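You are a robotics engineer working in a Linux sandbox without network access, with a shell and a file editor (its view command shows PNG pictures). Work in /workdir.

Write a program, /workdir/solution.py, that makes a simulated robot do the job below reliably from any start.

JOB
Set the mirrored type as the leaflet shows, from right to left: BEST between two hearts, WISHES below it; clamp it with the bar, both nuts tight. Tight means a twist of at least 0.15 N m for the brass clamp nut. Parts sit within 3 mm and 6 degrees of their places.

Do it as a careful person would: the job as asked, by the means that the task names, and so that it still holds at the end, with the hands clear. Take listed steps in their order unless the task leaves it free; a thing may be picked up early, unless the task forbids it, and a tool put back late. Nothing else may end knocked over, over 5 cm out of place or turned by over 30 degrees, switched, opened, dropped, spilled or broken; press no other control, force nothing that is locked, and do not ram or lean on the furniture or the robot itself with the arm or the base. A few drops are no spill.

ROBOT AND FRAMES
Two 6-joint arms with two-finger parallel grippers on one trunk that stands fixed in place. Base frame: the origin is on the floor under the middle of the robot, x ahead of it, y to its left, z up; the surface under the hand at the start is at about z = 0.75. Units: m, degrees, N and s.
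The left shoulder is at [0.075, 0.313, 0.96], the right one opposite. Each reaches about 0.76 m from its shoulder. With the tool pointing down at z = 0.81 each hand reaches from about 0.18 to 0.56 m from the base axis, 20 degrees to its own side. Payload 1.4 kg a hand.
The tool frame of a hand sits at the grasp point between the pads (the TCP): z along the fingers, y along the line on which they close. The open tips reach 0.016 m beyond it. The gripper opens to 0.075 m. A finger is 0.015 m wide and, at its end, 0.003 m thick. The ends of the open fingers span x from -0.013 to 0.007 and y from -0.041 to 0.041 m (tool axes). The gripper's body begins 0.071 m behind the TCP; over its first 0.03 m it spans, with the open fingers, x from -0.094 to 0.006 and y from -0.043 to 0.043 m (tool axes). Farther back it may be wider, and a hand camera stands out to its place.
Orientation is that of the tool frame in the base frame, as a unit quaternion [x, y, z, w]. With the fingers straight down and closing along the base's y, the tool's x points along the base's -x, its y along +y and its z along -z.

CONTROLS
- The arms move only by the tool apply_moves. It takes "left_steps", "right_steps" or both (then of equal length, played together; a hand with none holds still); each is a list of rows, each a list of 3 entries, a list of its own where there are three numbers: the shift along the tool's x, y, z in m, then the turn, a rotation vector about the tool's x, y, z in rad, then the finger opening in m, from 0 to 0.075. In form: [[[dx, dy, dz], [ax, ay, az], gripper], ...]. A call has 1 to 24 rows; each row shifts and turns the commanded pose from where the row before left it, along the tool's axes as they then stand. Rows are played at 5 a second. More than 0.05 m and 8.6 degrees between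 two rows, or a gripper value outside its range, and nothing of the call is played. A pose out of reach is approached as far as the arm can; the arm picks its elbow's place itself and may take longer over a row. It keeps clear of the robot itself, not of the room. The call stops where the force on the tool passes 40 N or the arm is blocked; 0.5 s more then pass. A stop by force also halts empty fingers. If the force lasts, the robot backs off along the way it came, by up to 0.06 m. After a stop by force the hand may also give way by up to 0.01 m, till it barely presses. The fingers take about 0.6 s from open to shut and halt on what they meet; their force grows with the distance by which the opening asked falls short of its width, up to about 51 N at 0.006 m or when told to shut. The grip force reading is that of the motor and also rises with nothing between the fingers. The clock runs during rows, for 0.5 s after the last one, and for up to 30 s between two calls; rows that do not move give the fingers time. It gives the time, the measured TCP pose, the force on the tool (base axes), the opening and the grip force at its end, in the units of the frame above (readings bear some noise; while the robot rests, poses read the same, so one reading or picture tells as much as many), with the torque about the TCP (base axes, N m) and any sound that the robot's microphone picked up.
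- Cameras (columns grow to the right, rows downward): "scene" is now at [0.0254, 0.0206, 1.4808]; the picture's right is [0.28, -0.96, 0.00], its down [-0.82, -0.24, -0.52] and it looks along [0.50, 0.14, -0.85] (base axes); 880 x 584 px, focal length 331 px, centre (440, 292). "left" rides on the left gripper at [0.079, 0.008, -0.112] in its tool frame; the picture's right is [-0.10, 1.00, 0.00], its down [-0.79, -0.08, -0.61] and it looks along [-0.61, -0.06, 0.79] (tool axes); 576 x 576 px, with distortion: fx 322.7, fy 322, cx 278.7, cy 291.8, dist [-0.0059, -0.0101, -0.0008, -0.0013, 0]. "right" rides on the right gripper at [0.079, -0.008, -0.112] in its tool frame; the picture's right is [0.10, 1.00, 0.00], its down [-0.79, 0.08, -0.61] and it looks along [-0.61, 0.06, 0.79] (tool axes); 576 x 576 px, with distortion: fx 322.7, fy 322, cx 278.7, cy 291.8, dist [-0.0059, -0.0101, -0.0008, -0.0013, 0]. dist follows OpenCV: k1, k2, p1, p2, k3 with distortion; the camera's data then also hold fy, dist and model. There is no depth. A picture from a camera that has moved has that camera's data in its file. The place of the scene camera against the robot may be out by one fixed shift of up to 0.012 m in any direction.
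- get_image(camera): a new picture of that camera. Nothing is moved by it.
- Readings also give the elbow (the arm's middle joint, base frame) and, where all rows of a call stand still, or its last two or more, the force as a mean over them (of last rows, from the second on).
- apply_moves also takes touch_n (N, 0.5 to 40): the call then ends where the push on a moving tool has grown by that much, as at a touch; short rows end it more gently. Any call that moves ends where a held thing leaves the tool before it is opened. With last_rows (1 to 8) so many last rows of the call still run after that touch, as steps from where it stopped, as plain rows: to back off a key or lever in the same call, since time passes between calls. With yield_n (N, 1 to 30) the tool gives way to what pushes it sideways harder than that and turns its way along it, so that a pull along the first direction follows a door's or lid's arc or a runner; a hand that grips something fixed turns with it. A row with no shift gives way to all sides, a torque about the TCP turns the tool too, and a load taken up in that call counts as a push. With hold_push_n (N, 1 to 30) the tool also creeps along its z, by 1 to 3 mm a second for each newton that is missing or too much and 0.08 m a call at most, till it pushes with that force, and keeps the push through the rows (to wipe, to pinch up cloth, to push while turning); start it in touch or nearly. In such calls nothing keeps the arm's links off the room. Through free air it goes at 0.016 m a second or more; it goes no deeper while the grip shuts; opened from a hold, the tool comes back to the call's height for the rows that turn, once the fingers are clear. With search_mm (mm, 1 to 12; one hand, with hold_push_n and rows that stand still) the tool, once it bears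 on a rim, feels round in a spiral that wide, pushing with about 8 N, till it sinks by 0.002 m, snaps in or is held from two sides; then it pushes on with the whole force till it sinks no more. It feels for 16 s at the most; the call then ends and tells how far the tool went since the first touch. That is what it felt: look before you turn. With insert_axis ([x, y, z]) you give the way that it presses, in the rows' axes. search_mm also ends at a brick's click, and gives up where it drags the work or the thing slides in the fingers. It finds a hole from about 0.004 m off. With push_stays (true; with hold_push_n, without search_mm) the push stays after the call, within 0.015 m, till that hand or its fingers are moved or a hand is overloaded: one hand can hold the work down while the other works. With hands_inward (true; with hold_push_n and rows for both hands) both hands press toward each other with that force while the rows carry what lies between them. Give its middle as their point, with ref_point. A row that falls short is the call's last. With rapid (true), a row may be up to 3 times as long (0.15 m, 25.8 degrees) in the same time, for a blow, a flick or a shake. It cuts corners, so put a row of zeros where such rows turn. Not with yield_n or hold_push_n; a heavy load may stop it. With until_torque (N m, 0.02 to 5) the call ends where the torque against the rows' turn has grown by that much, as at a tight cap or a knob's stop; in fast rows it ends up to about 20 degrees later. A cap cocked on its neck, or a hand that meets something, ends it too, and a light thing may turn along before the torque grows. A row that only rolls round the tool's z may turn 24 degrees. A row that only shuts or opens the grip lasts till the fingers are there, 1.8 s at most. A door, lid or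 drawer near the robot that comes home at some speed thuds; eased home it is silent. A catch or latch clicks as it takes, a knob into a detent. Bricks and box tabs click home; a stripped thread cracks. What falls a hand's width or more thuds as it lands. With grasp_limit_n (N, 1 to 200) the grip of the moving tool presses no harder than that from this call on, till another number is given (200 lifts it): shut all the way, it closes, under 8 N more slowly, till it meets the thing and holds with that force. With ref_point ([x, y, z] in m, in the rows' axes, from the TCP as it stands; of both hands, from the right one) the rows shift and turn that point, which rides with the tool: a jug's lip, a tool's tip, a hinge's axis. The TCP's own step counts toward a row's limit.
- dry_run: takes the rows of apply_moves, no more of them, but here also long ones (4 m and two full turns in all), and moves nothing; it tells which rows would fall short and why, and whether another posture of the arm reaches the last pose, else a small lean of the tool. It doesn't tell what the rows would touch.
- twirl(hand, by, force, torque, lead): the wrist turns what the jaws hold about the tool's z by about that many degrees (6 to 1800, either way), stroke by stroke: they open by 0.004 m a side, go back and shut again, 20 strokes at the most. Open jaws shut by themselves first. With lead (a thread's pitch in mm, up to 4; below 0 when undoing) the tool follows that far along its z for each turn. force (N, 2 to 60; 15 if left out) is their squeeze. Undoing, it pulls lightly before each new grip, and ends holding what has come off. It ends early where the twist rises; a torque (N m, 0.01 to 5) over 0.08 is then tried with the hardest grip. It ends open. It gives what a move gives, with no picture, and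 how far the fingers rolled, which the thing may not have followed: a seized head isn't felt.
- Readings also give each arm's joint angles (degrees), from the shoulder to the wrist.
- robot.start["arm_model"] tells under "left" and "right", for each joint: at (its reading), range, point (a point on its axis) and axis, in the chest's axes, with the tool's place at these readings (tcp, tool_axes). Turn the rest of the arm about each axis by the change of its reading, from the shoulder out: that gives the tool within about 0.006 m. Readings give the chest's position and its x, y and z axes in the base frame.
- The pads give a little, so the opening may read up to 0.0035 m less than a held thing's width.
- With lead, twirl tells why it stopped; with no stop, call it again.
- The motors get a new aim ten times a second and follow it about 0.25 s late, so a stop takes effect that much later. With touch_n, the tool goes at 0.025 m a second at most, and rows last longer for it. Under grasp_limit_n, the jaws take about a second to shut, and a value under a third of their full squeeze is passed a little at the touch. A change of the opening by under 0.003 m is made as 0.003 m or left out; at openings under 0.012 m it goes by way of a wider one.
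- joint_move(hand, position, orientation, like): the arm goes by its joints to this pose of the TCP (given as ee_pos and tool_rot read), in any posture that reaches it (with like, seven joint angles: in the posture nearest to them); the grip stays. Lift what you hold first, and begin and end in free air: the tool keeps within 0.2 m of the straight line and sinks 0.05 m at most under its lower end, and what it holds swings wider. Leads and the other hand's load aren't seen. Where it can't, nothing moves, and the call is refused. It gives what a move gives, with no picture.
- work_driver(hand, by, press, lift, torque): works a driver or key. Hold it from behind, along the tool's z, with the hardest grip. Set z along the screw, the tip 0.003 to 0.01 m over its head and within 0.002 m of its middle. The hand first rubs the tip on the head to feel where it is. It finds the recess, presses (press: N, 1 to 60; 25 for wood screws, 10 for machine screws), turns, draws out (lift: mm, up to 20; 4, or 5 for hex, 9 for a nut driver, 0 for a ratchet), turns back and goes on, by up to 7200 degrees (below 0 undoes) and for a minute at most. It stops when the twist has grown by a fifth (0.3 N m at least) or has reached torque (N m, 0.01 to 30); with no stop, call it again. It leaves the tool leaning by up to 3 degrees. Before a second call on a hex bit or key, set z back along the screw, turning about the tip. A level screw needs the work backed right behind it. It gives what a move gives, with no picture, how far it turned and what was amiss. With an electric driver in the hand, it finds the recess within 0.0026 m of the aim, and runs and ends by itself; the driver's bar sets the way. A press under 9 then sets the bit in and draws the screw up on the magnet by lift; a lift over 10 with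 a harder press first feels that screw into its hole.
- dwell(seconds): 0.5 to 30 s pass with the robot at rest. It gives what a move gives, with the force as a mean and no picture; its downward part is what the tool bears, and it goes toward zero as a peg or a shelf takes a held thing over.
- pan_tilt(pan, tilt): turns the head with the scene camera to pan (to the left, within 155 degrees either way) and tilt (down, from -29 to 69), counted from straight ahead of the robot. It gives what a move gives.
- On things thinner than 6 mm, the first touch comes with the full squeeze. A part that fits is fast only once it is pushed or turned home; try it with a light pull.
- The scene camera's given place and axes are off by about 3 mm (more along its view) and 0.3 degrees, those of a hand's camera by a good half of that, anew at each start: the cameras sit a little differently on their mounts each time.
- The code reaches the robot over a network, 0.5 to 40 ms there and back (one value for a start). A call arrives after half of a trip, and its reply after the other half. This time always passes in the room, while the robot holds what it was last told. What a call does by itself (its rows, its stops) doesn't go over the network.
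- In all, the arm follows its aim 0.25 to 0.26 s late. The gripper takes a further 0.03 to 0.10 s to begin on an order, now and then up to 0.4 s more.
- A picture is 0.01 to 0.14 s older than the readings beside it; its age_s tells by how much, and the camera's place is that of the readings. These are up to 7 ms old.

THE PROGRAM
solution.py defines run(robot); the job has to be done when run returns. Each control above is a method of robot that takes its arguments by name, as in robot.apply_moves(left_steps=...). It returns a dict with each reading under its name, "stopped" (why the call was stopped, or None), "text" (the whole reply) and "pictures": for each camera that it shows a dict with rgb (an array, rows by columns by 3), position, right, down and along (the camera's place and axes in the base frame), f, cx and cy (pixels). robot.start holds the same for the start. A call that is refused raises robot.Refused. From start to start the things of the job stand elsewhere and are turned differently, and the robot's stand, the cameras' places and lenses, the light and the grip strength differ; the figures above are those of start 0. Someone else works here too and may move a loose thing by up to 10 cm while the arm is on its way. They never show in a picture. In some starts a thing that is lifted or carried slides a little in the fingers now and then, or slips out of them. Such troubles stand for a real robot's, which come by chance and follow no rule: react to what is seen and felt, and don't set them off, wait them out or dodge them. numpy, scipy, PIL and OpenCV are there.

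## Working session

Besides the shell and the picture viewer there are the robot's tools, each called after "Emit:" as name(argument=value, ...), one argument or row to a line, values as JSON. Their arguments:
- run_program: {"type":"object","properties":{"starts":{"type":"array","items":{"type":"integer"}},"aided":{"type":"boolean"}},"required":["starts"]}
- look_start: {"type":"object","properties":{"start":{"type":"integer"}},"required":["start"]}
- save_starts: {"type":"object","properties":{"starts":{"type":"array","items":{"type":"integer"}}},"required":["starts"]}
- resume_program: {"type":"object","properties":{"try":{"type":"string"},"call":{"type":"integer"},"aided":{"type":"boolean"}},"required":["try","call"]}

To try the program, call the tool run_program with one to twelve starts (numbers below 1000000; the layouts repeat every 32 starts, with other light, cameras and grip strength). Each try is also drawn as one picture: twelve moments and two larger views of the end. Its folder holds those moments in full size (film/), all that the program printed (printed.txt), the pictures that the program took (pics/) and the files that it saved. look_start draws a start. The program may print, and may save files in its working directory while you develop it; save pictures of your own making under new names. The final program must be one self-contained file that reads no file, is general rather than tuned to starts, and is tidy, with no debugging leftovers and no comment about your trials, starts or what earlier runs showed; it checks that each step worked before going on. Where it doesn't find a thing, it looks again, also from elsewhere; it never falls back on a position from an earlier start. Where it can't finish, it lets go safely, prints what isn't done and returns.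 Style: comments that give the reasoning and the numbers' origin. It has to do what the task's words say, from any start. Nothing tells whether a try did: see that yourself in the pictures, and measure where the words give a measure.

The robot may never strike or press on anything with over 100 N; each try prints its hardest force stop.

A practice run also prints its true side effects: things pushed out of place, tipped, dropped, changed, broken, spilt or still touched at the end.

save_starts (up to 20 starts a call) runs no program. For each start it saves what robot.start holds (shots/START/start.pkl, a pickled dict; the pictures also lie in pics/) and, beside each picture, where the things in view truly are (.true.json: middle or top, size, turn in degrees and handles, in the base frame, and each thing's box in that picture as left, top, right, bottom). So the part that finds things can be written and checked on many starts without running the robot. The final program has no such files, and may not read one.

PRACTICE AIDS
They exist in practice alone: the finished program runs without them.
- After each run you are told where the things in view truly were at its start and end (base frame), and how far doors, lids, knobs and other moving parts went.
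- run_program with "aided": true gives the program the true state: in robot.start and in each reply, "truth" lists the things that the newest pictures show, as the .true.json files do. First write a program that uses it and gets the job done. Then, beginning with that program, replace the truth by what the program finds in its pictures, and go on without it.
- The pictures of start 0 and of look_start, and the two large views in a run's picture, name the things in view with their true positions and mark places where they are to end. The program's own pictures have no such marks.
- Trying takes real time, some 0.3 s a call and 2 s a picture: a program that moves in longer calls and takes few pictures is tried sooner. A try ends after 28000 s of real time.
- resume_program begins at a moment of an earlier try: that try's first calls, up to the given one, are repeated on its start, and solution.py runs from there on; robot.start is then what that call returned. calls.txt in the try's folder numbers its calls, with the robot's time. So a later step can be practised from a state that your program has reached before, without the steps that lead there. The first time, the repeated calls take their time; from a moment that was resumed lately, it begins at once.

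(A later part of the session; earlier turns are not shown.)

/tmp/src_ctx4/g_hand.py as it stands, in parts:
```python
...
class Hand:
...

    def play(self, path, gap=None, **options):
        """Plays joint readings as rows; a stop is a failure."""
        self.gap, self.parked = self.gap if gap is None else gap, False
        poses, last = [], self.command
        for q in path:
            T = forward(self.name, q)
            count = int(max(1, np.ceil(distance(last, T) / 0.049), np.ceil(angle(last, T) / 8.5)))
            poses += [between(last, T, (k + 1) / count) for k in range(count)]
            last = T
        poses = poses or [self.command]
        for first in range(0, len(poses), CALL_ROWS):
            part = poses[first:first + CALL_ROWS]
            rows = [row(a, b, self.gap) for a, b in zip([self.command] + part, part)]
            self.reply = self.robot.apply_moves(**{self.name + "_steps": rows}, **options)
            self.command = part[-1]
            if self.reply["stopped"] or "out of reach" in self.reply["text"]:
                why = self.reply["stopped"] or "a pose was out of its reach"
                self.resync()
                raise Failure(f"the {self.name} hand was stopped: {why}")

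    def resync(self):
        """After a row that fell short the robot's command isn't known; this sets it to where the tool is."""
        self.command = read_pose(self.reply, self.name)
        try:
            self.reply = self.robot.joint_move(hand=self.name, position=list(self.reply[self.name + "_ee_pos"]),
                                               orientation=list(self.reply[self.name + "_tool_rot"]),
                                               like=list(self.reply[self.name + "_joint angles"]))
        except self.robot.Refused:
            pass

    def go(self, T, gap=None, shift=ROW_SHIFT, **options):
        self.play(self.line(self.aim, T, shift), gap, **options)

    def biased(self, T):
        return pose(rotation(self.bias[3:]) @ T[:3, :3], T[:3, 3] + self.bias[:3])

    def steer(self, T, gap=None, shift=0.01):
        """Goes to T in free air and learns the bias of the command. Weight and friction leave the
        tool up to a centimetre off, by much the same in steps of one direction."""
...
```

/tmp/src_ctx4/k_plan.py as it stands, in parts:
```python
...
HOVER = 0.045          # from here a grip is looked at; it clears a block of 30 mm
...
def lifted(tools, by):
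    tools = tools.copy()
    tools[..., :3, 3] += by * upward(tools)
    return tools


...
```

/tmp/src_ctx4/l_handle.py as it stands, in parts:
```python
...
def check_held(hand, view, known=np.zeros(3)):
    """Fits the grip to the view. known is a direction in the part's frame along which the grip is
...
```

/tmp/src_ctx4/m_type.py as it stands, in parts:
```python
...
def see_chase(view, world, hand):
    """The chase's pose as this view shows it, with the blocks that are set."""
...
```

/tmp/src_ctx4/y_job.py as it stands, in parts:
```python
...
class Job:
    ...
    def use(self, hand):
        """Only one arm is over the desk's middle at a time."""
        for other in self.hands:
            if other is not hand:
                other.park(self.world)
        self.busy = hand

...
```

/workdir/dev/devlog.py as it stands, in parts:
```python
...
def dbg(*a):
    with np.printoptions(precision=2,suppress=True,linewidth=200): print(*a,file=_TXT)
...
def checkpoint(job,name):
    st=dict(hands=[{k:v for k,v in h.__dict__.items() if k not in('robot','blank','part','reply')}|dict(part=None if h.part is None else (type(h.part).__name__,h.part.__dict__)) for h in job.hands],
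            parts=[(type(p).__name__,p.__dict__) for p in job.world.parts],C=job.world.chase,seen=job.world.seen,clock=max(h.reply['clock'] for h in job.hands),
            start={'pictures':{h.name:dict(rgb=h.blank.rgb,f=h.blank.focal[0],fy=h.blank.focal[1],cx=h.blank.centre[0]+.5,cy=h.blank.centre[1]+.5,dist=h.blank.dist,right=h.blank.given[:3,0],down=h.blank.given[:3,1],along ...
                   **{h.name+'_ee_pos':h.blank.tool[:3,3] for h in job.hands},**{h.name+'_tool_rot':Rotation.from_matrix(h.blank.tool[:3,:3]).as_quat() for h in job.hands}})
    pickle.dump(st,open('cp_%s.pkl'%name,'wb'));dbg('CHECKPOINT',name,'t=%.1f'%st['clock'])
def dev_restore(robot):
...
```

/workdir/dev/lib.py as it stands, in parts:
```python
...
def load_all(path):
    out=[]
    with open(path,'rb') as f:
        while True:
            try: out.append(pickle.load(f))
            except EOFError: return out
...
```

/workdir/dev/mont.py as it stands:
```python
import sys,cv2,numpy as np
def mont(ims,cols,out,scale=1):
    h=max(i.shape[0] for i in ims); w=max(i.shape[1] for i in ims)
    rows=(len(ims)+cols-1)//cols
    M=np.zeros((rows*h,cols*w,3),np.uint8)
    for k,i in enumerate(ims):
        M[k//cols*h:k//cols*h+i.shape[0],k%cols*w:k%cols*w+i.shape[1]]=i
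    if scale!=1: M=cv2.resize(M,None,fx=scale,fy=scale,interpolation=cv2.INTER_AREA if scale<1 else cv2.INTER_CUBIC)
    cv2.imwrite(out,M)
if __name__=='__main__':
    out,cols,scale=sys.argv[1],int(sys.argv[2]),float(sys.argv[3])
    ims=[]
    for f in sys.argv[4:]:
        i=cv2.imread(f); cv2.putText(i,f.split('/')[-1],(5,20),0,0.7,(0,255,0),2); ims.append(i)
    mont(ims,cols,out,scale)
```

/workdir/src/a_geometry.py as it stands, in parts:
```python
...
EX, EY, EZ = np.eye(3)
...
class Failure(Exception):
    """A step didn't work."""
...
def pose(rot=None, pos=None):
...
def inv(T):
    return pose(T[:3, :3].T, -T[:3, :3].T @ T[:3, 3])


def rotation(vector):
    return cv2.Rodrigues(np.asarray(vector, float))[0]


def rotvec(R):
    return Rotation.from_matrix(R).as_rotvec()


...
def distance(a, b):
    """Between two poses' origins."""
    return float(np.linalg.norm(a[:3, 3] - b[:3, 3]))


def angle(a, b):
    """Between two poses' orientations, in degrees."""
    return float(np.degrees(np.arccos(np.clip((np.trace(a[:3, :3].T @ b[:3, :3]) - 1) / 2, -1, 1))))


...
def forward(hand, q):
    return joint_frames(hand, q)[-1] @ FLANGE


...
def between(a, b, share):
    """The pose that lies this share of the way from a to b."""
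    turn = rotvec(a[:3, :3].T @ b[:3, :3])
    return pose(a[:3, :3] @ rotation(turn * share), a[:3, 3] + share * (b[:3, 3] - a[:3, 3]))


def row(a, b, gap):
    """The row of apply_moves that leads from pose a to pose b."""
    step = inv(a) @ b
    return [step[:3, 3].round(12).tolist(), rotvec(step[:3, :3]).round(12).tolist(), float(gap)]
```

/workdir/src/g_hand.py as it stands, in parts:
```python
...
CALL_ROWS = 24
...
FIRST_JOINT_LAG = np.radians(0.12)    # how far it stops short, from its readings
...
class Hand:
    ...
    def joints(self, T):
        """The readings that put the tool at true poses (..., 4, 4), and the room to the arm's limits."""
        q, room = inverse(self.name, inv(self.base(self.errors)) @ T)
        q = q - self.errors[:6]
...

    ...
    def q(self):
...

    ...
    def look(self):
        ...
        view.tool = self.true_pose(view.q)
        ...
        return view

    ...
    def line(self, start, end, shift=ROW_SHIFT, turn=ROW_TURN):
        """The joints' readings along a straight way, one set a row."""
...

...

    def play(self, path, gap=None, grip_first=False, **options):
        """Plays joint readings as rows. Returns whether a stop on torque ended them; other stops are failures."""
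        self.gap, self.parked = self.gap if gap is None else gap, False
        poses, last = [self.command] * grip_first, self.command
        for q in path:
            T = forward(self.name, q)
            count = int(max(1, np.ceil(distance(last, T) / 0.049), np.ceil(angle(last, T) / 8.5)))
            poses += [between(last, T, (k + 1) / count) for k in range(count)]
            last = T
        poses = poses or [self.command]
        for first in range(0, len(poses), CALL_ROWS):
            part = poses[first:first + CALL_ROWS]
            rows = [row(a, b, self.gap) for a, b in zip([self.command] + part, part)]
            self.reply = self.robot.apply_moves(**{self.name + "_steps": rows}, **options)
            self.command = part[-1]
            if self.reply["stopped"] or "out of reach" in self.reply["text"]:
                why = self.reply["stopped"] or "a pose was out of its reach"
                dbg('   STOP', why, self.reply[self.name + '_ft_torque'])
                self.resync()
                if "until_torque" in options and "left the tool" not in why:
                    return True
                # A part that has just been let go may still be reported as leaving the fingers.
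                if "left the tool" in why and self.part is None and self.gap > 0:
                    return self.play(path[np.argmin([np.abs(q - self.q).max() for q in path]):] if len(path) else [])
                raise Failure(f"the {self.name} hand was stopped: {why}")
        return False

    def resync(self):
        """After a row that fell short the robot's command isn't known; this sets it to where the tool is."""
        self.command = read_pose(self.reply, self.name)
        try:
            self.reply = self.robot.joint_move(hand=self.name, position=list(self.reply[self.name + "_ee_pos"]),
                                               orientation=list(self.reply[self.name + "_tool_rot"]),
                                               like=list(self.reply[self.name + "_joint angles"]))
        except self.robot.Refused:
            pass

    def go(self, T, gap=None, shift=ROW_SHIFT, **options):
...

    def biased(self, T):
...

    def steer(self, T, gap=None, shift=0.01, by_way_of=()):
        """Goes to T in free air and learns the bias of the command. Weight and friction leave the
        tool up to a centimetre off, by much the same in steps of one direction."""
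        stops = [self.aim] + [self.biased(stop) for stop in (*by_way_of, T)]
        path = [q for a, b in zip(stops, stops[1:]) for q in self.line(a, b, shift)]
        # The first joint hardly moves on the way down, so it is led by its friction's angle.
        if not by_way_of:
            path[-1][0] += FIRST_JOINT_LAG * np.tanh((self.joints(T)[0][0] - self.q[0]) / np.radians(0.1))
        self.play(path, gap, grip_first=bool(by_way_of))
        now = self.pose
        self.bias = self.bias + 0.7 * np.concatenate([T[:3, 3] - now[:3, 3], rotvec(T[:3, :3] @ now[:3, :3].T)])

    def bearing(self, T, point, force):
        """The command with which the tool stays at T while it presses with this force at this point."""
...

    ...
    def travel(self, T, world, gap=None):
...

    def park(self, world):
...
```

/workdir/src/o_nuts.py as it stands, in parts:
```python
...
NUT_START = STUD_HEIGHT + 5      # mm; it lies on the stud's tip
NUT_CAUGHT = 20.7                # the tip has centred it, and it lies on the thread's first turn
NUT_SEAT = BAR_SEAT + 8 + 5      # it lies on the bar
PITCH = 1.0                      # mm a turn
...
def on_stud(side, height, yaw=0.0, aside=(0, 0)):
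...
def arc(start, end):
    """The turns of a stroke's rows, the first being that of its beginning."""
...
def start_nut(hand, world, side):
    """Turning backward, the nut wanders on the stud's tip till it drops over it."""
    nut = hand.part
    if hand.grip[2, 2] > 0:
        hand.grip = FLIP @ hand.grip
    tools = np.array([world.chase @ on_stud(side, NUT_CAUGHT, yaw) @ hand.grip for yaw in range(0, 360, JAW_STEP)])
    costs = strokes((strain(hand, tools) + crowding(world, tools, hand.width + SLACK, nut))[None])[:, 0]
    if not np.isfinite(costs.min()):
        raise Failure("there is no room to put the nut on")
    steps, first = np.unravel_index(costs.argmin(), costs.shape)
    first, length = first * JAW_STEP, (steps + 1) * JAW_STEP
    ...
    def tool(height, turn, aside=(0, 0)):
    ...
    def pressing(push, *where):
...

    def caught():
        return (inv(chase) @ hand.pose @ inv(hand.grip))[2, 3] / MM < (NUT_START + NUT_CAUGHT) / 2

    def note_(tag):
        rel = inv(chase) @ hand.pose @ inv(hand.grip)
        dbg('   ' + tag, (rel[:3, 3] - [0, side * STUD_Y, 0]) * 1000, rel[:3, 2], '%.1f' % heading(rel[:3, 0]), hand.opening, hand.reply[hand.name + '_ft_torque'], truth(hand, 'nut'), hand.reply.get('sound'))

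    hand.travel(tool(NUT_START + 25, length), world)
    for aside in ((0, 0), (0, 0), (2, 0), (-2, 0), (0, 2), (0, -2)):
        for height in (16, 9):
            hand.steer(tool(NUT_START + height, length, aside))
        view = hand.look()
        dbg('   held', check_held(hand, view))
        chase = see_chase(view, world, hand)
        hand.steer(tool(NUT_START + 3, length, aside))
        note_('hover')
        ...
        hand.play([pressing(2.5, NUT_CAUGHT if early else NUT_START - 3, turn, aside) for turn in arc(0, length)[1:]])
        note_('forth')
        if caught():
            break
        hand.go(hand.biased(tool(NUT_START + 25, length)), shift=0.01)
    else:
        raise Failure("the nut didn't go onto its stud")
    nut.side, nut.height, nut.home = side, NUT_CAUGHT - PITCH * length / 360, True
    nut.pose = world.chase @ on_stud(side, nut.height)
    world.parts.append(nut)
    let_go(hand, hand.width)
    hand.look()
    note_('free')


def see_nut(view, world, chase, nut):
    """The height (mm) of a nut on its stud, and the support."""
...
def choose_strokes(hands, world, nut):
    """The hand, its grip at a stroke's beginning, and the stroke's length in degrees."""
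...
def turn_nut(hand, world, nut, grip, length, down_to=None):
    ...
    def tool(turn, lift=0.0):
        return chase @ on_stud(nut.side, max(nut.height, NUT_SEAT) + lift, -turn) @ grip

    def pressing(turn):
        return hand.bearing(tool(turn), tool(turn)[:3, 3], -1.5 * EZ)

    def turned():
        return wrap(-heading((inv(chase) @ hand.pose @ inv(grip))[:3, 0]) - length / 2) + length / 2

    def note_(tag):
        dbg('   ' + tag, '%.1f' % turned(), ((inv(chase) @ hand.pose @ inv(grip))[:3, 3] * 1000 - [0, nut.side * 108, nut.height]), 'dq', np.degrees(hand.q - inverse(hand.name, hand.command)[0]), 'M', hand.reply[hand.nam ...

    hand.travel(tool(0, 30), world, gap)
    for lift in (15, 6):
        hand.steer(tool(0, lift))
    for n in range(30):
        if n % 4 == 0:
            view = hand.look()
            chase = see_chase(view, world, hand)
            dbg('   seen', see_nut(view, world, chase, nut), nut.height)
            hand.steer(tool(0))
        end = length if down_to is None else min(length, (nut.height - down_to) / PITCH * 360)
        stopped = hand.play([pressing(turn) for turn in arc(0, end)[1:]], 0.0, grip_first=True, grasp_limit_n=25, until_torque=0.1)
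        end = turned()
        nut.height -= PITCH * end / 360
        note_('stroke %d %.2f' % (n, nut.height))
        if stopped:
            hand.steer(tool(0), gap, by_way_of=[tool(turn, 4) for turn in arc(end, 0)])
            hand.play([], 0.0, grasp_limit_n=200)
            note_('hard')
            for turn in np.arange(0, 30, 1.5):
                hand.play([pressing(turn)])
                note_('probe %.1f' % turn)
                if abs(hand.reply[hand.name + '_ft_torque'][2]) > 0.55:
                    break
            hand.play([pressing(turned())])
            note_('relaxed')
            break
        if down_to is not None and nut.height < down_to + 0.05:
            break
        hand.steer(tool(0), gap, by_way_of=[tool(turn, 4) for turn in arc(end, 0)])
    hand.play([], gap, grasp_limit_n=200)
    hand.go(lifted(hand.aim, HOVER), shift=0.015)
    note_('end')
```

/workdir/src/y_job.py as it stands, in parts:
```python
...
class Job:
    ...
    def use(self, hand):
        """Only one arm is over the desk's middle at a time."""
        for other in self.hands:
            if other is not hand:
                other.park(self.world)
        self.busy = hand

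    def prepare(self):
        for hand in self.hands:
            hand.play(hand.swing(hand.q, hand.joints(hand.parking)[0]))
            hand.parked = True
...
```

```bash
cd /workdir && cat runs/023_start0/dev.txt | cut -c1-260
```

```text
restored /workdir/runs/021_start0/cp_nut.pkl
TURN right 150 [-0.04  0.17 -0.98] [ 0.63 -2.35 13.79]
   chase [-1.28  1.58 -1.16] 0.82 298
   seen (np.float64(21.223669439037305), np.float64(0.6545022624434387)) 20.35
   stroke 0 19.93 149.5 [ 1.33 -0.86 -1.62] dq [ 0.15 -0.57  0.25 -0.49 -0.57  0.44] M [-0.05, 0.08, 0.04] 23.9 0.0228 [([-1, 0, 6], 0, -90.0), ([-1, -107, 20], 0, 10.0)] None
   stroke 1 19.52 148.9 [-0.89  1.8   0.18] dq [ 0.21 -0.56 -0.24  0.   -0.08  0.57] M [-0.08, 0.11, 0.04] 23.1 0.0232 [([-1, 0, 6], 0, -90.0), ([-1, -107, 20], 0, -139.0)] None
   stroke 2 19.11 148.9 [ 0.38 -0.09 -2.25] dq [ 0.13 -0.33  0.32 -0.8  -0.54  0.58] M [-0.01, 0.01, 0.03] 22.2 0.023 [([-1, 0, 6], 0, -90.0), ([-1, -107, 19], 0, 72.0)] None
   stroke 3 18.69 148.9 [ 0.35  0.33 -0.97] dq [ 0.25 -0.07 -0.31 -0.32 -0.62  0.35] M [-0.07, 0.05, 0.07] 22.7 0.023 [([-1, 0, 6], 0, -90.0), ([-1, -107, 19], 0, -77.0)] None
   chase [-2.3   2.75 -0.63] 0.77 253
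   seen (np.float64(21.132694919228754), np.float64(0.6734409842368319)) 18.693832964310733
   stroke 4 18.28 149.3 [ 2.68 -2.23 -2.52] dq [ 0.18  0.06  0.33 -1.29 -1.04  0.22] M [-0.07, 0.07, 0.06] 21.9 0.023 [([-1, 0, 6], 0, -90.0), ([-1, -107, 18], 0, 134.0)] None
   stroke 5 17.86 149.1 [ 1.55 -1.1  -1.95] dq [ 0.39 -0.19  0.81 -1.67 -1.01  0.17] M [-0.06, 0.04, 0.03] 22.1 0.023 [([-1, 0, 6], 0, -90.0), ([-1, -107, 18], 0, -16.0)] None
   stroke 6 17.45 149.3 [ 3.18 -2.52 -1.29] dq [ 0.21 -0.17  0.66 -1.85 -1.08  0.12] M [-0.09, 0.02, 0.09] 22.0 0.023 [([-1, 0, 6], 0, -90.0), ([-1, -107, 17], 0, -165.0)] None
   stroke 7 17.04 149.3 [ 2.85 -2.59 -1.48] dq [ 0.32 -0.02  0.41 -1.42 -1.02  0.12] M [-0.16, 0.1, -0.01] 22.2 0.023 [([-2, 0, 6], 0, -90.0), ([-1, -107, 17], 0, 46.0)] None
   chase [-2.07  2.39 -0.47] 0.78 242
   seen (np.float64(19.595580978939207), np.float64(0.636025641025641)) 17.035472526567677
   stroke 8 16.62 149.5 [ 2.32 -2.16 -2.36] dq [ 0.62  0.38  0.52 -1.79 -1.04 -0.35] M [-0.09, 0.07, 0.06] 22.4 0.023 [([-2, 1, 6], 0, -90.0), ([-1, -107, 17], 0, -103.0)] None
   stroke 9 16.21 149.0 [ 0.28  0.04 -2.22] dq [ 0.92  0.27  0.79 -1.92 -1.   -0.26] M [-0.04, -0.01, 0.04] 21.9 0.023 [([-1, 2, 6], 0, -90.0), ([-1, -107, 16], 0, 109.0)] None
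   stroke 10 15.90 109.5 [ 1.98 -0.72 -1.95] dq [ 0.92  0.27  1.06 -2.45 -1.34 -0.32] M [0.02, -0.02, 0.08] 22.0 0.0228 [([-1, 1, 8], 1, -90.0), ([-1, -107, 16], 0, 0.0)] None
   end 110.0 [-1.92 -4.03 37.29] dq [ 0.68  0.43  2.09 -2.42 -1.11 -0.61] M [-0.02, -0.08, -0.02] 0.1 0.0378 [([-1, 2, 6], 0, -90.0), ([-1, -107, 16], 0, 0.0)] None
CHECKPOINT down1 t=986.3
## nut right cost 3.21 at [  43. -193.   -9.] up [ 0. -0.  1.] z [ 0.  0. -1.] ('stop', array([-150.,   -0.]), array([0., 0., 1.])) t=986
   took 0.72 [ 0.2  -0.08 -0.67] 1.3 0.0222
   put nut 0.73 [ 0.87 -1.36  0.38] 15.0
## nut left cost 2.09 at [-149.   -1.  -16.] up [-0.  0.  1.] z [ 0.  0. -1.] home t=1007
   took 0.75 [-1.54  0.07  0.33] 1.6 0.0228
   first stroke 120 150 0.3001628929089067
   held 0.5922167755991283
   chase [-0.61  2.43 -1.47] 0.86 356
   hover [-1.24  1.9  27.18] [ 0.01 -0.    1.  ] -30.1 0.0228 [0.02, -0.04, 0.02] [([-2, 111, 26], 2, -28.0), ([-1, -107, 16], 0, 0.0)] None
   land [-1.36 -0.54 21.45] [0.01 0.01 1.  ] -30.2 0.0226 [0.03, 0.04, 0.01] [([-1, 109, 21], 0, -28.0), ([-1, -107, 16], 0, 0.0)] None
   back [ 0.53  0.2  20.84] [-0.01 -0.    1.  ] 116.4 0.0224 [0.08, 0.02, -0.52] [([-1, 109, 21], 0, -25.0), ([-1, -107, 16], 0, 0.0)] None
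   forth [-0.97 -0.21 19.61] [0. 0. 1.] -29.5 0.0224 [-0.01, 0.04, 0.04] [([-1, 109, 20], 0, -169.0), ([-1, -107, 16], 0, 0.0)] None
   free [-3.17 -0.4  61.08] [ 0.01 -0.    1.  ] -29.6 0.0364 [0.0, -0.04, 0.0] [([-1, 109, 20], 0, -169.0), ([-1, -107, 16], 0, 0.0)] None
CHECKPOINT nut2 t=1038.3
```

```bash
cd /workdir && python3 - <<'E'
import pickle,numpy as np
np.set_printoptions(precision=2,suppress=True,linewidth=200)
R=[]
with open('runs/023_start0/moves.pkl','rb') as f:
    while True:
        try: R.append(pickle.load(f))
        except EOFError: break
for r in R[:32]: print(r['clock'],r['gap'],'cmd',np.degrees(r['cmd']),'dq',np.degrees(r['q']-r['cmd']),r['F'])
E
```

```text
846.5 0.0386 cmd [31.69 48.04 68.84 61.69 10.14 71.65] dq [ 0.06  0.02  0.47 -0.13 -0.25 -0.28] [3.7, 2.5, -0.5]
847.4 0.0386 cmd [31.71 49.06 70.52 58.98 10.14 71.61] dq [ 0.1  -0.63  0.47 -0.34 -0.29 -0.13] [3.0, 1.4, 0.3]
848.4 0.0386 cmd [31.64 50.2  71.04 57.66 10.34 71.68] dq [-0.11 -0.34  0.27  0.14 -0.08 -0.1 ] [-2.1, -1.4, 0.2]
849.3 0.0386 cmd [31.8  50.3  72.15 55.94 10.19 71.41] dq [ 0.02 -0.17  0.27  0.02 -0.14  0.09] [-3.3, -2.0, -0.8]
854.8 0.0228 cmd [ 28.72  50.69  72.41  55.86  -9.22 -75.39] dq [ 0.15 -0.57  0.25 -0.49 -0.57  0.44] [1.6, 1.6, 3.3]
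860.1 0.0378 cmd [31.58 50.2  72.21 55.86 10.21 71.28] dq [-0.1  -0.24  0.23 -0.39 -0.44 -0.48] [0.5, -0.1, 0.3]
867.9 0.0232 cmd [ 28.82  50.75  72.47  55.96  -9.02 -75.03] dq [ 0.21 -0.56 -0.24  0.   -0.08  0.57] [3.2, 1.3, 2.2]
873.2 0.038 cmd [31.68 50.24 72.27 56.08 10.42 71.64] dq [-0.1  -0.23  0.82 -0.85 -0.18 -0.33] [1.9, 0.5, -0.3]
881.0 0.023 cmd [ 28.85  50.78  72.09  56.29  -9.13 -75.03] dq [ 0.13 -0.33  0.32 -0.8  -0.54  0.58] [2.1, 0.7, 2.1]
886.1 0.038 cmd [31.71 50.27 71.9  56.42 10.3  71.64] dq [ 0.03 -0.    0.5  -0.92 -0.39 -0.66] [0.4, -0.2, -0.1]
894.2 0.023 cmd [ 28.77  50.66  72.23  56.32  -9.03 -74.8 ] dq [ 0.25 -0.07 -0.31 -0.32 -0.62  0.35] [3.4, 0.7, 2.5]
899.4 0.038 cmd [31.63 50.14 72.04 56.52 10.41 71.87] dq [ 0.13  0.06  0.42 -0.77 -0.21 -0.64] [-2.9, -2.8, 0.1]
900.3 0.038 cmd [31.8  49.8  72.46 56.23 10.27 71.78] dq [ 0.08  0.36  0.41 -0.78 -0.23 -0.44] [0.1, -0.4, -0.5]
907.5 0.023 cmd [ 28.82  50.11  72.72  56.04  -9.17 -75.01] dq [ 0.18  0.06  0.33 -1.29 -1.04  0.22] [0.9, -0.3, 0.3]
912.8 0.038 cmd [31.69 49.61 72.53 56.15 10.26 71.65] dq [ 0.22 -0.02  1.17 -1.65 -0.34 -0.71] [0.9, -0.2, 0.0]
921.8 0.023 cmd [ 28.77  50.35  72.22  56.51  -9.12 -74.87] dq [ 0.39 -0.19  0.81 -1.67 -1.01  0.17] [-1.0, -0.4, 2.5]
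926.9 0.038 cmd [31.63 49.84 72.03 56.69 10.33 71.8 ] dq [ 0.25  0.07  1.   -1.78 -0.31 -0.67] [4.9, 3.3, -0.4]
935.0 0.023 cmd [ 28.73  50.38  72.23  56.71  -9.13 -74.85] dq [ 0.21 -0.17  0.66 -1.85 -1.08  0.12] [4.2, 0.7, 2.6]
940.4 0.038 cmd [31.6  49.87 72.03 56.89 10.33 71.82] dq [ 0.52  0.3   0.52 -1.04 -0.57 -0.77] [-0.5, 0.6, 0.6]
946.9 0.023 cmd [ 28.53  50.26  72.59  56.18  -8.95 -74.77] dq [ 0.32 -0.02  0.41 -1.42 -1.02  0.12] [-2.0, -0.6, 3.6]
952.3 0.038 cmd [31.4  49.74 72.39 56.39 10.51 71.89] dq [ 0.67  0.21  1.31 -2.13 -0.54 -1.09] [0.2, -0.5, -0.5]
953.2 0.038 cmd [31.06 49.69 72.04 56.91 10.53 72.25] dq [ 0.8   0.66  0.62 -1.59 -0.54 -0.96] [-1.6, -0.4, -1.1]
960.5 0.023 cmd [ 28.26  49.92  72.65  56.32  -8.92 -74.43] dq [ 0.62  0.38  0.52 -1.79 -1.04 -0.35] [-0.7, -1.2, -0.5]
965.9 0.038 cmd [31.12 49.4  72.44 56.64 10.54 72.23] dq [ 0.58  0.31  1.35 -2.27 -0.51 -0.99] [4.7, 2.9, -0.7]
973.3 0.023 cmd [ 28.32  50.11  72.28  56.65  -8.95 -74.43] dq [ 0.92  0.27  0.79 -1.92 -1.   -0.26] [-2.7, -2.1, 2.3]
978.6 0.038 cmd [31.18 49.59 72.07 56.98 10.52 72.24] dq [ 0.81  0.38  1.62 -2.64 -0.68 -1.11] [0.7, 0.2, 0.3]
984.2 0.0228 cmd [ 28.78  50.11  72.19  51.41  -4.76 -35.2 ] dq [ 0.92  0.27  1.06 -2.45 -1.34 -0.32] [3.4, -0.8, 2.3]
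985.1 0.0378 cmd [ 28.78  50.11  72.19  51.41  -4.76 -35.2 ] dq [ 0.83  0.03  1.6  -2.57 -1.22 -0.35] [-0.8, -1.7, 0.4]
986.3 0.0378 cmd [ 28.69  47.01  67.21  59.48  -4.75 -35.11] dq [ 0.68  0.43  2.09 -2.42 -1.11 -0.61] [-6.3, -3.1, -0.1]
991.2 0.0588 cmd [23.7  49.04 70.26 62.18  0.07 92.71] dq [ 1.25 -0.05  2.52 -2.93 -0.6  -1.11] [-6.0, -2.5, 0.1]
992.5 0.0358 cmd [23.8  50.69 71.98 58.8   0.07 92.5 ] dq [ 0.9   0.16  1.42 -2.07 -0.45 -0.8 ] [0.1, -0.6, 0.2]
993.2 0.0358 cmd [23.28 51.73 71.98 58.11  0.38 93.03] dq [ 1.3  -0.11  2.26 -2.8  -0.88 -1.11] [-5.0, -2.8, 0.3]
```

```bash
cd /workdir && cat dev/lib.py | head -30; python3 - <<'E'
import pickle,numpy as np
np.set_printoptions(precision=2,suppress=True,linewidth=200)
for run in ('017_start0','017_start2','017_start7'):
    R=[]
    with open(f'runs/{run}/moves.pkl','rb') as f:
        while True:
            try: R.append(pickle.load(f))
            except EOFError: break
    for h in ('left','right'):
        A=[r for r in R if r['hand']==h and r['tag'] in('take','survey') and r['gap']>0.031]
        n=len(A)//5
        print(run,h)
        for k in range(5): 
            d=np.degrees([r['q']-r['cmd'] for r in A[k*n:(k+1)*n]]);print('  ',A[k*n]['clock'],np.median(d,0),d.std(0))
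E
```

```text
import glob as _g
for _f in sorted(_g.glob('/workdir/src/*.py')): exec(compile(open(_f).read(),_f,'exec'))
import pickle,json,sys,time,glob,os
from mont import mont
np.set_printoptions(precision=2,suppress=True,linewidth=170)
def load_views(run):
    out=[]
    with open(glob.glob(f'/workdir/runs/{run}/views.pkl')[0],'rb') as f:
        while True:
            try: out.append(pickle.load(f))
            except EOFError: return out
def mkview(r):
    g=r['given']
    v=View(dict(rgb=cv2.imdecode(r['png'],1)[...,::-1].copy(),f=r['focal'][0],fy=r['focal'][1],cx=r['centre'][0]+.5,cy=r['centre'][1]+.5,dist=r['dist'],right=g[:3,0],down=g[:3,1],along=g[:3,2],position=g[:3,3]),r['camera'])
    v.tool=r['tool'];v.q=r['q'];v.rec=r
    hide_hand(v,r['gap'])
    return v
def canvas(v,s=2): return cv2.resize(v.rgb[...,::-1],None,fx=s,fy=s,interpolation=cv2.INTER_CUBIC)
def dots(im,v,P,col=(0,255,0),s=2,r=1):
    for p in v.project(P).reshape(-1,2): cv2.circle(im,tuple(np.rint((p+.5)*s-.5).astype(int).tolist()),r,col,-1) if r else im.__setitem__(tuple(np.clip(np.rint((p[::-1]+.5)*s-.5).astype(int),0,np.array(im.shape[:2])-1)),col)
    return im
def load_all(path):
    out=[]
    with open(path,'rb') as f:
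        while True:
            try: out.append(pickle.load(f))
            except EOFError: return out
CH=np.array([(.455,.04),(.505,.04),(.505,-.01),(.505,-.11),(.505,.09),(.455,.09),(.555,-.06)])
def dataset(run):
    R=load_views(run);C=pickle.load(open(f'/workdir/runs/{run}/C.pkl','rb'))['C']
017_start0 left
   3.9 [ 0.16 -0.04 -0.05  0.02  0.08 -0.03] [0.19 0.51 0.59 0.47 0.24 0.2 ]
   26.2 [-0.04 -0.43  0.11  0.19  0.06 -0.2 ] [0.2  0.28 0.43 0.41 0.21 0.37]
   265.8 [ 0.13 -0.35 -0.12  0.18 -0.17 -0.26] [0.22 0.2  0.41 0.29 0.14 0.23]
   361.9 [-0.03 -0.06 -0.55  0.38 -0.09  0.06] [0.18 0.31 0.43 0.5  0.22 0.24]
   635.5 [-0.04 -0.28 -0.26  0.31  0.09  0.04] [0.15 0.42 0.31 0.17 0.21 0.15]
017_start0 right
   31.0 [ 0.01  0.02 -0.1   0.51  0.03  0.22] [0.22 0.42 0.65 0.57 0.25 0.36]
   65.4 [ 0.13 -0.11 -0.73  0.61 -0.06 -0.04] [0.14 0.5  0.44 0.27 0.18 0.21]
   167.5 [ 0.21 -0.16 -0.45  0.39 -0.01 -0.05] [0.2  0.34 0.44 0.35 0.18 0.33]
   241.5 [ 0.05 -0.25 -0.32  0.38 -0.32 -0.12] [0.11 0.44 0.52 0.36 0.23 0.22]
   440.1 [-0.13 -0.06 -0.53  0.3  -0.01  0.05] [0.16 0.41 0.31 0.18 0.15 0.32]
017_start2 left
   6.8 [-0.   -0.12  0.1   0.05  0.1  -0.06] [0.23 0.42 0.53 0.37 0.2  0.31]
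   68.7 [-0.05 -0.31 -0.1   0.17  0.   -0.12] [0.11 0.28 0.37 0.38 0.17 0.23]
   286.7 [ 0.05 -0.23 -0.29  0.4   0.09 -0.12] [0.15 0.19 0.54 0.35 0.14 0.19]
   434.9 [ 0.18 -0.27 -0.4   0.41  0.05 -0.44] [0.13 0.39 0.76 0.49 0.18 0.23]
   633.4 [ 0.09 -0.12 -0.37  0.35  0.17 -0.33] [0.15 0.33 0.33 0.4  0.17 0.22]
017_start2 right
   32.4 [-0.07 -0.01  0.19 -0.01 -0.05  0.1 ] [0.18 0.45 0.55 0.37 0.26 0.2 ]
   54.3 [-0.18 -0.09 -0.2   0.01  0.34  0.13] [0.18 0.43 0.41 0.3  0.13 0.36]
   336.7 [-0.05  0.36  0.14 -0.35  0.17  0.22] [0.17 0.35 0.47 0.34 0.29 0.32]
   407.7 [ 0.04 -0.02 -0.16  0.09  0.16 -0.04] [0.19 0.27 0.26 0.26 0.36 0.37]
   493.9 [ 0.17 -0.11  0.05  0.09 -0.   -0.3 ] [0.26 0.31 0.37 0.21 0.28 0.29]
017_start7 left
   4.9 [ 0.01 -0.34  0.01 -0.02  0.18  0.01] [0.22 0.61 0.72 0.32 0.32 0.24]
   119.0 [ 0.09 -0.55  0.2  -0.03  0.05  0.13] [0.19 0.25 0.35 0.25 0.29 0.2 ]
   329.8 [-0.13 -0.02  0.24 -0.14 -0.12 -0.04] [0.28 0.41 0.4  0.37 0.26 0.26]
   401.3 [-0.17 -0.11 -0.23  0.22  0.02 -0.24] [0.15 0.37 0.33 0.37 0.31 0.16]
   432.6 [-0.13  0.06 -0.31  0.15  0.09  0.1 ] [0.18 0.5  0.19 0.14 0.27 0.19]
017_start7 right
   30.4 [ 0.02  0.2  -0.09  0.02  0.01 -0.06] [0.23 0.44 0.42 0.38 0.19 0.27]
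   45.1 [-0.05 -0.2  -0.03 -0.   -0.08  0.04] [0.08 0.31 0.35 0.22 0.31 0.21]
   93.6 [-0.2  -0.19 -0.22  0.12  0.06  0.24] [0.16 0.35 0.52 0.27 0.2  0.21]
   218.4 [ 0.42 -0.07  1.47 -1.37 -0.39  0.08] [0.19 0.36 0.69 0.59 0.27 0.25]
   364.9 [ 0.28  0.17  1.15 -0.86 -0.37  0.25] [0.2  0.74 0.87 0.56 0.33 0.36]
```

```bash
cd /workdir && python3 - <<'E'
import pickle,numpy as np,sys
sys.path.insert(0,'dev')
from lib import *
for run,h in (('017_start7','right'),('017_start0','right')):
    R=[r for r in load_all(f'runs/{run}/moves.pkl') if r['hand']==h]
    out=[]
    for r in R:
        if r['tag'] in('take','survey') and r['gap']>0.031:
            a,b=forward(h,r['q']),forward(h,r['cmd'])
            out.append([r['clock'],*((a-b)[:3,3]*1000),*np.degrees(rotvec(a[:3,:3]@b[:3,:3].T))])
    out=np.array(out)
    for k in range(0,len(out),6): print(np.median(out[k:k+6],0))
    print()
E
grep -n "FAIL\|STOP" runs/017_start7/dev.txt | head; grep -n joint_move runs/017_start7/calls.txt runs/017_start0/calls.txt
```

```text
[35.2  -0.3  -0.06 -0.21 -0.08  0.05 -0.01]
[46.1   0.72  0.58 -0.23 -0.15 -0.06  0.06]
[92.25 -0.05 -0.97  1.09 -0.04 -0.07 -0.11]
[182.95   1.91  -1.02   2.16   0.04  -0.29  -0.09]
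[339.5   -1.79   0.32  -4.48  -0.35  -0.29   0.44]
[365.7   -3.68   0.33  -5.16  -0.4    0.07   0.51]
[376.35  -3.57   1.07  -6.63  -0.21   0.57   0.55]

[35.1  -0.26  0.1   2.3   0.2  -0.03  0.08]
[46.95 -0.89 -0.17  0.69  0.09  0.36  0.23]
[66.75  1.62  1.25  1.97 -0.02 -0.26  0.26]
[114.35   0.43   2.06   3.5    0.17  -0.05  -0.02]
[168.4   -0.12   1.32   0.77  -0.15   0.04   0.19]
[183.6    0.44   1.94   2.14   0.08  -0.11  -0.02]
[241.05   1.33   1.49   2.65   0.11  -0.25   0.17]
[414.1    0.87   0.43   2.02  -0.18  -0.19  -0.07]
[438.75   0.38   0.02   1.94  -0.15  -0.17   0.1 ]
[471.85   2.39  -0.46   1.99   0.03  -0.27   0.03]
[504.95   1.55  -0.51   2.84   0.03  -0.27  -0.1 ]
[528.7    0.22   0.31   3.22  -0.17  -0.32   0.38]

92:   FAIL: the left hand was stopped: stopped in row 3 (left hand): the held thing left the tool; the commanded pose is now the measured one
102:   FAIL: the block is no longer where it was
105:   FAIL: the block is no longer where it was
118:   FAIL: the block is no longer where it was
runs/017_start7/calls.txt:244:244 288.6 s joint_move
```

```bash
cd /workdir
python3 - <<'E'
p='src/g_hand.py';s=open(p).read()
old=s[s.index('    def play(self'):s.index('    def resync')]
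new='''    def play(self, path, gap=None, **options):
        """Plays joint readings as rows; a plain number among them is a row that only sets the opening.
        Returns whether a stop on torque ended them; other stops are failures."""
        self.gap, self.parked = self.gap if gap is None else gap, False
        steps, last = [], self.command
        for item in path if len(path) else [self.gap]:
            if np.isscalar(item):
                self.gap = item
                steps.append((None, item))
                continue
            T = forward(self.name, item)
            count = int(max(1, np.ceil(distance(last, T) / 0.049), np.ceil(angle(last, T) / 8.4)))
            steps += [(between(last, T, (k + 1) / count), self.gap) for k in range(count)]
            last = T
        for first in range(0, len(steps), CALL_ROWS):
            rows, command = [], self.command
            for T, opening in steps[first:first + CALL_ROWS]:
                # Rows are rounded here, so that the command that is kept is the one that is played.
                step = np.eye(4) if T is None else inv(command) @ T
                shift, turn = step[:3, 3].round(4), rotvec(step[:3, :3]).round(3)
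                rows.append([shift.tolist(), turn.tolist(), float(opening)])
                command = command @ pose(rotation(turn), shift)
            self.reply = self.robot.apply_moves(**{self.name + "_steps": rows}, **options)
            self.command = command
            if self.reply["stopped"] or "out of reach" in self.reply["text"]:
                why = self.reply["stopped"] or "a pose was out of its reach"
                dbg('   STOP', why, self.reply[self.name + '_ft_torque'])
                self.resync()
                if "until_torque" in options and "left the tool" not in why:
                    return True
                # A part that has just been let go may still be reported as leaving the fingers.
                if "left the tool" in why and self.part is None and self.gap > 0:
                    ahead = [q for q in path if not np.isscalar(q)]
                    return self.play(ahead[np.argmin([np.abs(q - self.q).max() for q in ahead]):] if ahead else [])
                raise Failure(f"the {self.name} hand was stopped: {why}")
        return False

'''
s=s.replace(old,new)
old=s[s.index('    def steer(self'):s.index('        now = self.pose\n')]
new='''    def steer(self, T, gap=None, shift=0.01, by_way_of=()):
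        """Goes to T in free air and learns the bias of the command. Weight and friction leave the
        tool up to a centimetre off, by much the same in steps of one direction."""
        stops = [self.aim] + [self.biased(stop) for stop in (*by_way_of, T)]
        path = [q for a, b in zip(stops, stops[1:]) for q in self.line(a, b, shift)]
        if by_way_of:
            path.insert(0, gap)
        else:      # the first joint hardly moves on the way down, so it is led by its friction's angle
            path[-1][0] += FIRST_JOINT_LAG * np.tanh((self.joints(T)[0][0] - self.q[0]) / np.radians(0.1))
        self.play(path, gap)
'''
s=s.replace(old,new)
s=s.replace('''        """After a row that fell short the robot's command isn't known; this sets it to where the tool is."""
''','''        """After a stop of either arm the robot's command isn't known; this sets it to where the tool is."""
''')
open(p,'w').write(s)
p='src/a_geometry.py';s=open(p).read()
s=s[:s.index('\n\ndef row(a, b, gap)')]
open(p,'w').write(s)
p='src/y_job.py';s=open(p).read()
s=s.replace('''                other.park(self.world)
        self.busy = hand
''','''                other.park(self.world)
        if hand is not None and hand is not self.busy:
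            hand.reply = max((one.reply for one in self.hands), key=lambda reply: reply["clock"])
            hand.resync()
        self.busy = hand
''')
open(p,'w').write(s)
p='src/o_nuts.py';s=open(p).read()
s=s.replace('NUT_CAUGHT = 20.7 ','NUT_CAUGHT = 20.8 ')
s=s.replace('''    """Turning backward, the nut wanders on the stud's tip till it drops over it."""
''','''    """If the nut lands beside the stud's tip, the first stroke makes it wander till it drops over it."""
''')
old=s[s.index("    hand.travel(tool(NUT_START + 25, length), world)"):s.index("    nut.pose = world.chase @ on_stud(side, nut.height)")]
new='''    hand.travel(tool(NUT_START + 25, 0), world)
    for aside in ((0, 0), (0, 0), (2, 0), (-2, 0), (0, 2), (0, -2)):
        for height in (16, 9):
            hand.steer(tool(NUT_START + height, 0, aside))
        view = hand.look()
        dbg('   held', check_held(hand, view))
        chase = see_chase(view, world, hand)
        hand.steer(tool(NUT_START + 3, 0, aside))
        note_('hover')
        hand.play([pressing(push, NUT_START + height, 0, aside) for height, push in ((1, 0), (-1, 0), (-2, 1), (-3, 2), (-3, 2.5))])
        note_('land')
        early = caught()
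        hand.play([pressing(2.5, NUT_START - 3, turn, aside) for turn in arc(0, length)[1:]])
        note_('forth')
        if caught():
            break
        hand.play(hand.line(hand.aim, hand.biased(tool(NUT_START + 20, length)), 0.01)
                  + [hand.joints(hand.biased(tool(NUT_START + 25, turn)))[0] for turn in arc(length, 0)[1:]])
    else:
        raise Failure("the nut didn't go onto its stud")
    nut.side, nut.height, nut.home = side, NUT_CAUGHT - PITCH * length / (360 if early else 720), True
'''
s=s.replace(old,new)
old=s[s.index("    hand.travel(tool(0, 30), world, gap)"):]
new='''    hand.travel(tool(0, 30), world, gap)
    for lift in (18, 10):
        hand.steer(tool(0, lift))
    for n in range(30):
        if n % 4 == 0:
            view = hand.look()
            chase = see_chase(view, world, hand)
            dbg('   seen', see_nut(view, world, chase, nut), nut.height)
            hand.steer(tool(0, 4))
        end = length if down_to is None else min(length, (nut.height - down_to) / PITCH * 360)
        stopped = hand.play([at(0, 2), at(0), at(0), 0.0] + [at(turn) for turn in arc(0, end)[1:]], grasp_limit_n=25, until_torque=0.1)
        end = turned()
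        nut.height -= PITCH * end / 360
        note_('stroke %d %.2f' % (n, nut.height))
        if down_to is not None and nut.height < down_to + 0.05:
            break
        hand.steer(tool(0, 4), gap, by_way_of=[tool(turn, 5) for turn in arc(end, 0)[:-1]])
        note_('back')
        if stopped:
            hand.play([at(0, 2), at(0), at(0), 0.0, 0.0], grasp_limit_n=200)
            note_('hard')
            for turn in np.arange(0, 30, 1.5):
                hand.play([at(turn)])
                note_('probe %.1f' % turn)
                if abs(hand.reply[hand.name + '_ft_torque'][2]) > 0.55:
                    break
            hand.play([at(turned())])
            note_('relaxed')
            break
    hand.play([], gap, grasp_limit_n=200)
    hand.go(lifted(hand.aim, HOVER), shift=0.015)
    note_('end')
'''
s=s.replace(old,new)
s=s.replace('''    def pressing(turn):
        return hand.bearing(tool(turn), tool(turn)[:3, 3], -1.5 * EZ)
''','''    def at(turn, lift=0.0):
        return hand.joints(hand.biased(tool(turn, lift)))[0]
''')
s=s.replace("max(nut.height, NUT_SEAT) + lift","max(nut.height, NUT_SEAT + 1) + lift")
open(p,'w').write(s)
E
cat > dev/x_nut.py <<'E'
def run(robot):
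    job=dev_restore(robot);W=job.world
    for p in W.parts: dbg(p.name,(inv(W.chase)@p.pose)[:3,3]*1000,p.merit)
    job.busy.resync()
    nut,other=sorted([p for p in W.parts if isinstance(p,Nut) and hasattr(p,'side')],key=lambda p:p.side)
    def turn(nut,down=None):
        hand,grip,length=choose_strokes(job.hands,W,nut);dbg('TURN',hand.name,length,grip[:3,2],grip[:3,3]*1000)
        job.use(hand);hand.tag='turn'
        turn_nut(hand,W,nut,grip,length,down)
    turn(other)
    checkpoint(job,'tight2')
    turn(nut)
    checkpoint(job,'tight1')
E
grep -n "row(" src/*.py | grep -v "arrow" ; python3 dev/build.py dev/devlog.py dev/x_nut.py && tail -2 runs/023_start0/calls.txt
```

```text
838 1038.3 s get_image
839 1038.4 s get_image
```

Emit:
resume_program(
  try="023_start0",
  call=839,
  aided=true,
)

```text
start 0: the program ran to its end; ended at 1152 s after 129 calls; force stops 0; side effects: none; picture: runs/024_start0/film.png
truly, at the start (base frame, m): heart type block middle [0.367, 0.367, 0.76], turned 137.0 degrees; letter b type block middle [0.557, -0.202, 0.774], turned 0.0 degrees; letter e type block middle [0.519, 0.284, 0.774], turned 43.0 degrees; letter s type block middle [0.357, -0.13, 0.765], turned -133.0 degrees; letter t type block middle [0.448, 0.399, 0.76], turned -176.0 degrees; heart type block middle [0.254, -0.139, 0.765], turned -60.0 degrees; letter w type block middle [0.567, 0.391, 0.76], turned 109.0 degrees; letter i type block middle [0.439, -0.214, 0.774], turned -100.0 degrees; letter s type block middle [0.394, -0.264, 0.774], turned 16.0 degrees; letter h type block middle [0.451, -0.287, 0.774], turned 69.0 degrees; letter e type block middle [0.549, 0.22, 0.774], turned -90.0 degrees; letter s type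 block middle [0.364, 0.301, 0.76], turned -14.0 degrees; clamp bar middle [0.551, 0.04, 0.771], turned -90.0 degrees; brass clamp nut middle [0.499, -0.152, 0.764], turned 17.0 degrees; brass clamp nut middle [0.424, -0.169, 0.764], turned -164.0 degrees; letter a type block middle [0.489, 0.33, 0.774], turned -90.0 degrees
truly, at the end (base frame, m): heart type block middle [0.476, 0.101, 0.78], turned -89.0 degrees; letter b type block middle [0.476, 0.005, 0.78], turned -91.0 degrees; letter e type block middle [0.432, 0.077, 0.78], turned -90.0 degrees; letter s type block middle [0.476, 0.053, 0.78], turned -90.0 degrees; letter t type block middle [0.476, 0.077, 0.78], turned -90.0 degrees; heart type block middle [0.476, -0.019, 0.78], turned -90.0 degrees; letter w type block middle [0.432, -0.019, 0.78], turned -90.0 degrees; letter i type block middle [0.432, 0.005, 0.78], turned -90.0 degrees; letter s type block middle [0.432, 0.029, 0.78], turned -90.0 degrees; letter h type block middle [0.432, 0.053, 0.78], turned -90.0 degrees; letter e type block middle [0.476, 0.029, 0.78], turned -90.0 degrees; letter s type block middle [0.432, 0.101, 0.78], turned -90.0 degrees; clamp bar middle [0.454, 0.042, 0.777], turned -90.0 degrees; brass clamp nut middle [0.454, 0.149, 0.79], turned -71.0 degrees; brass clamp nut middle [0.454, -0.067, 0.787], turned -42.0 degrees; steel type chase middle [0.454, 0.041, 0.775], turned -90.0 degrees
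```

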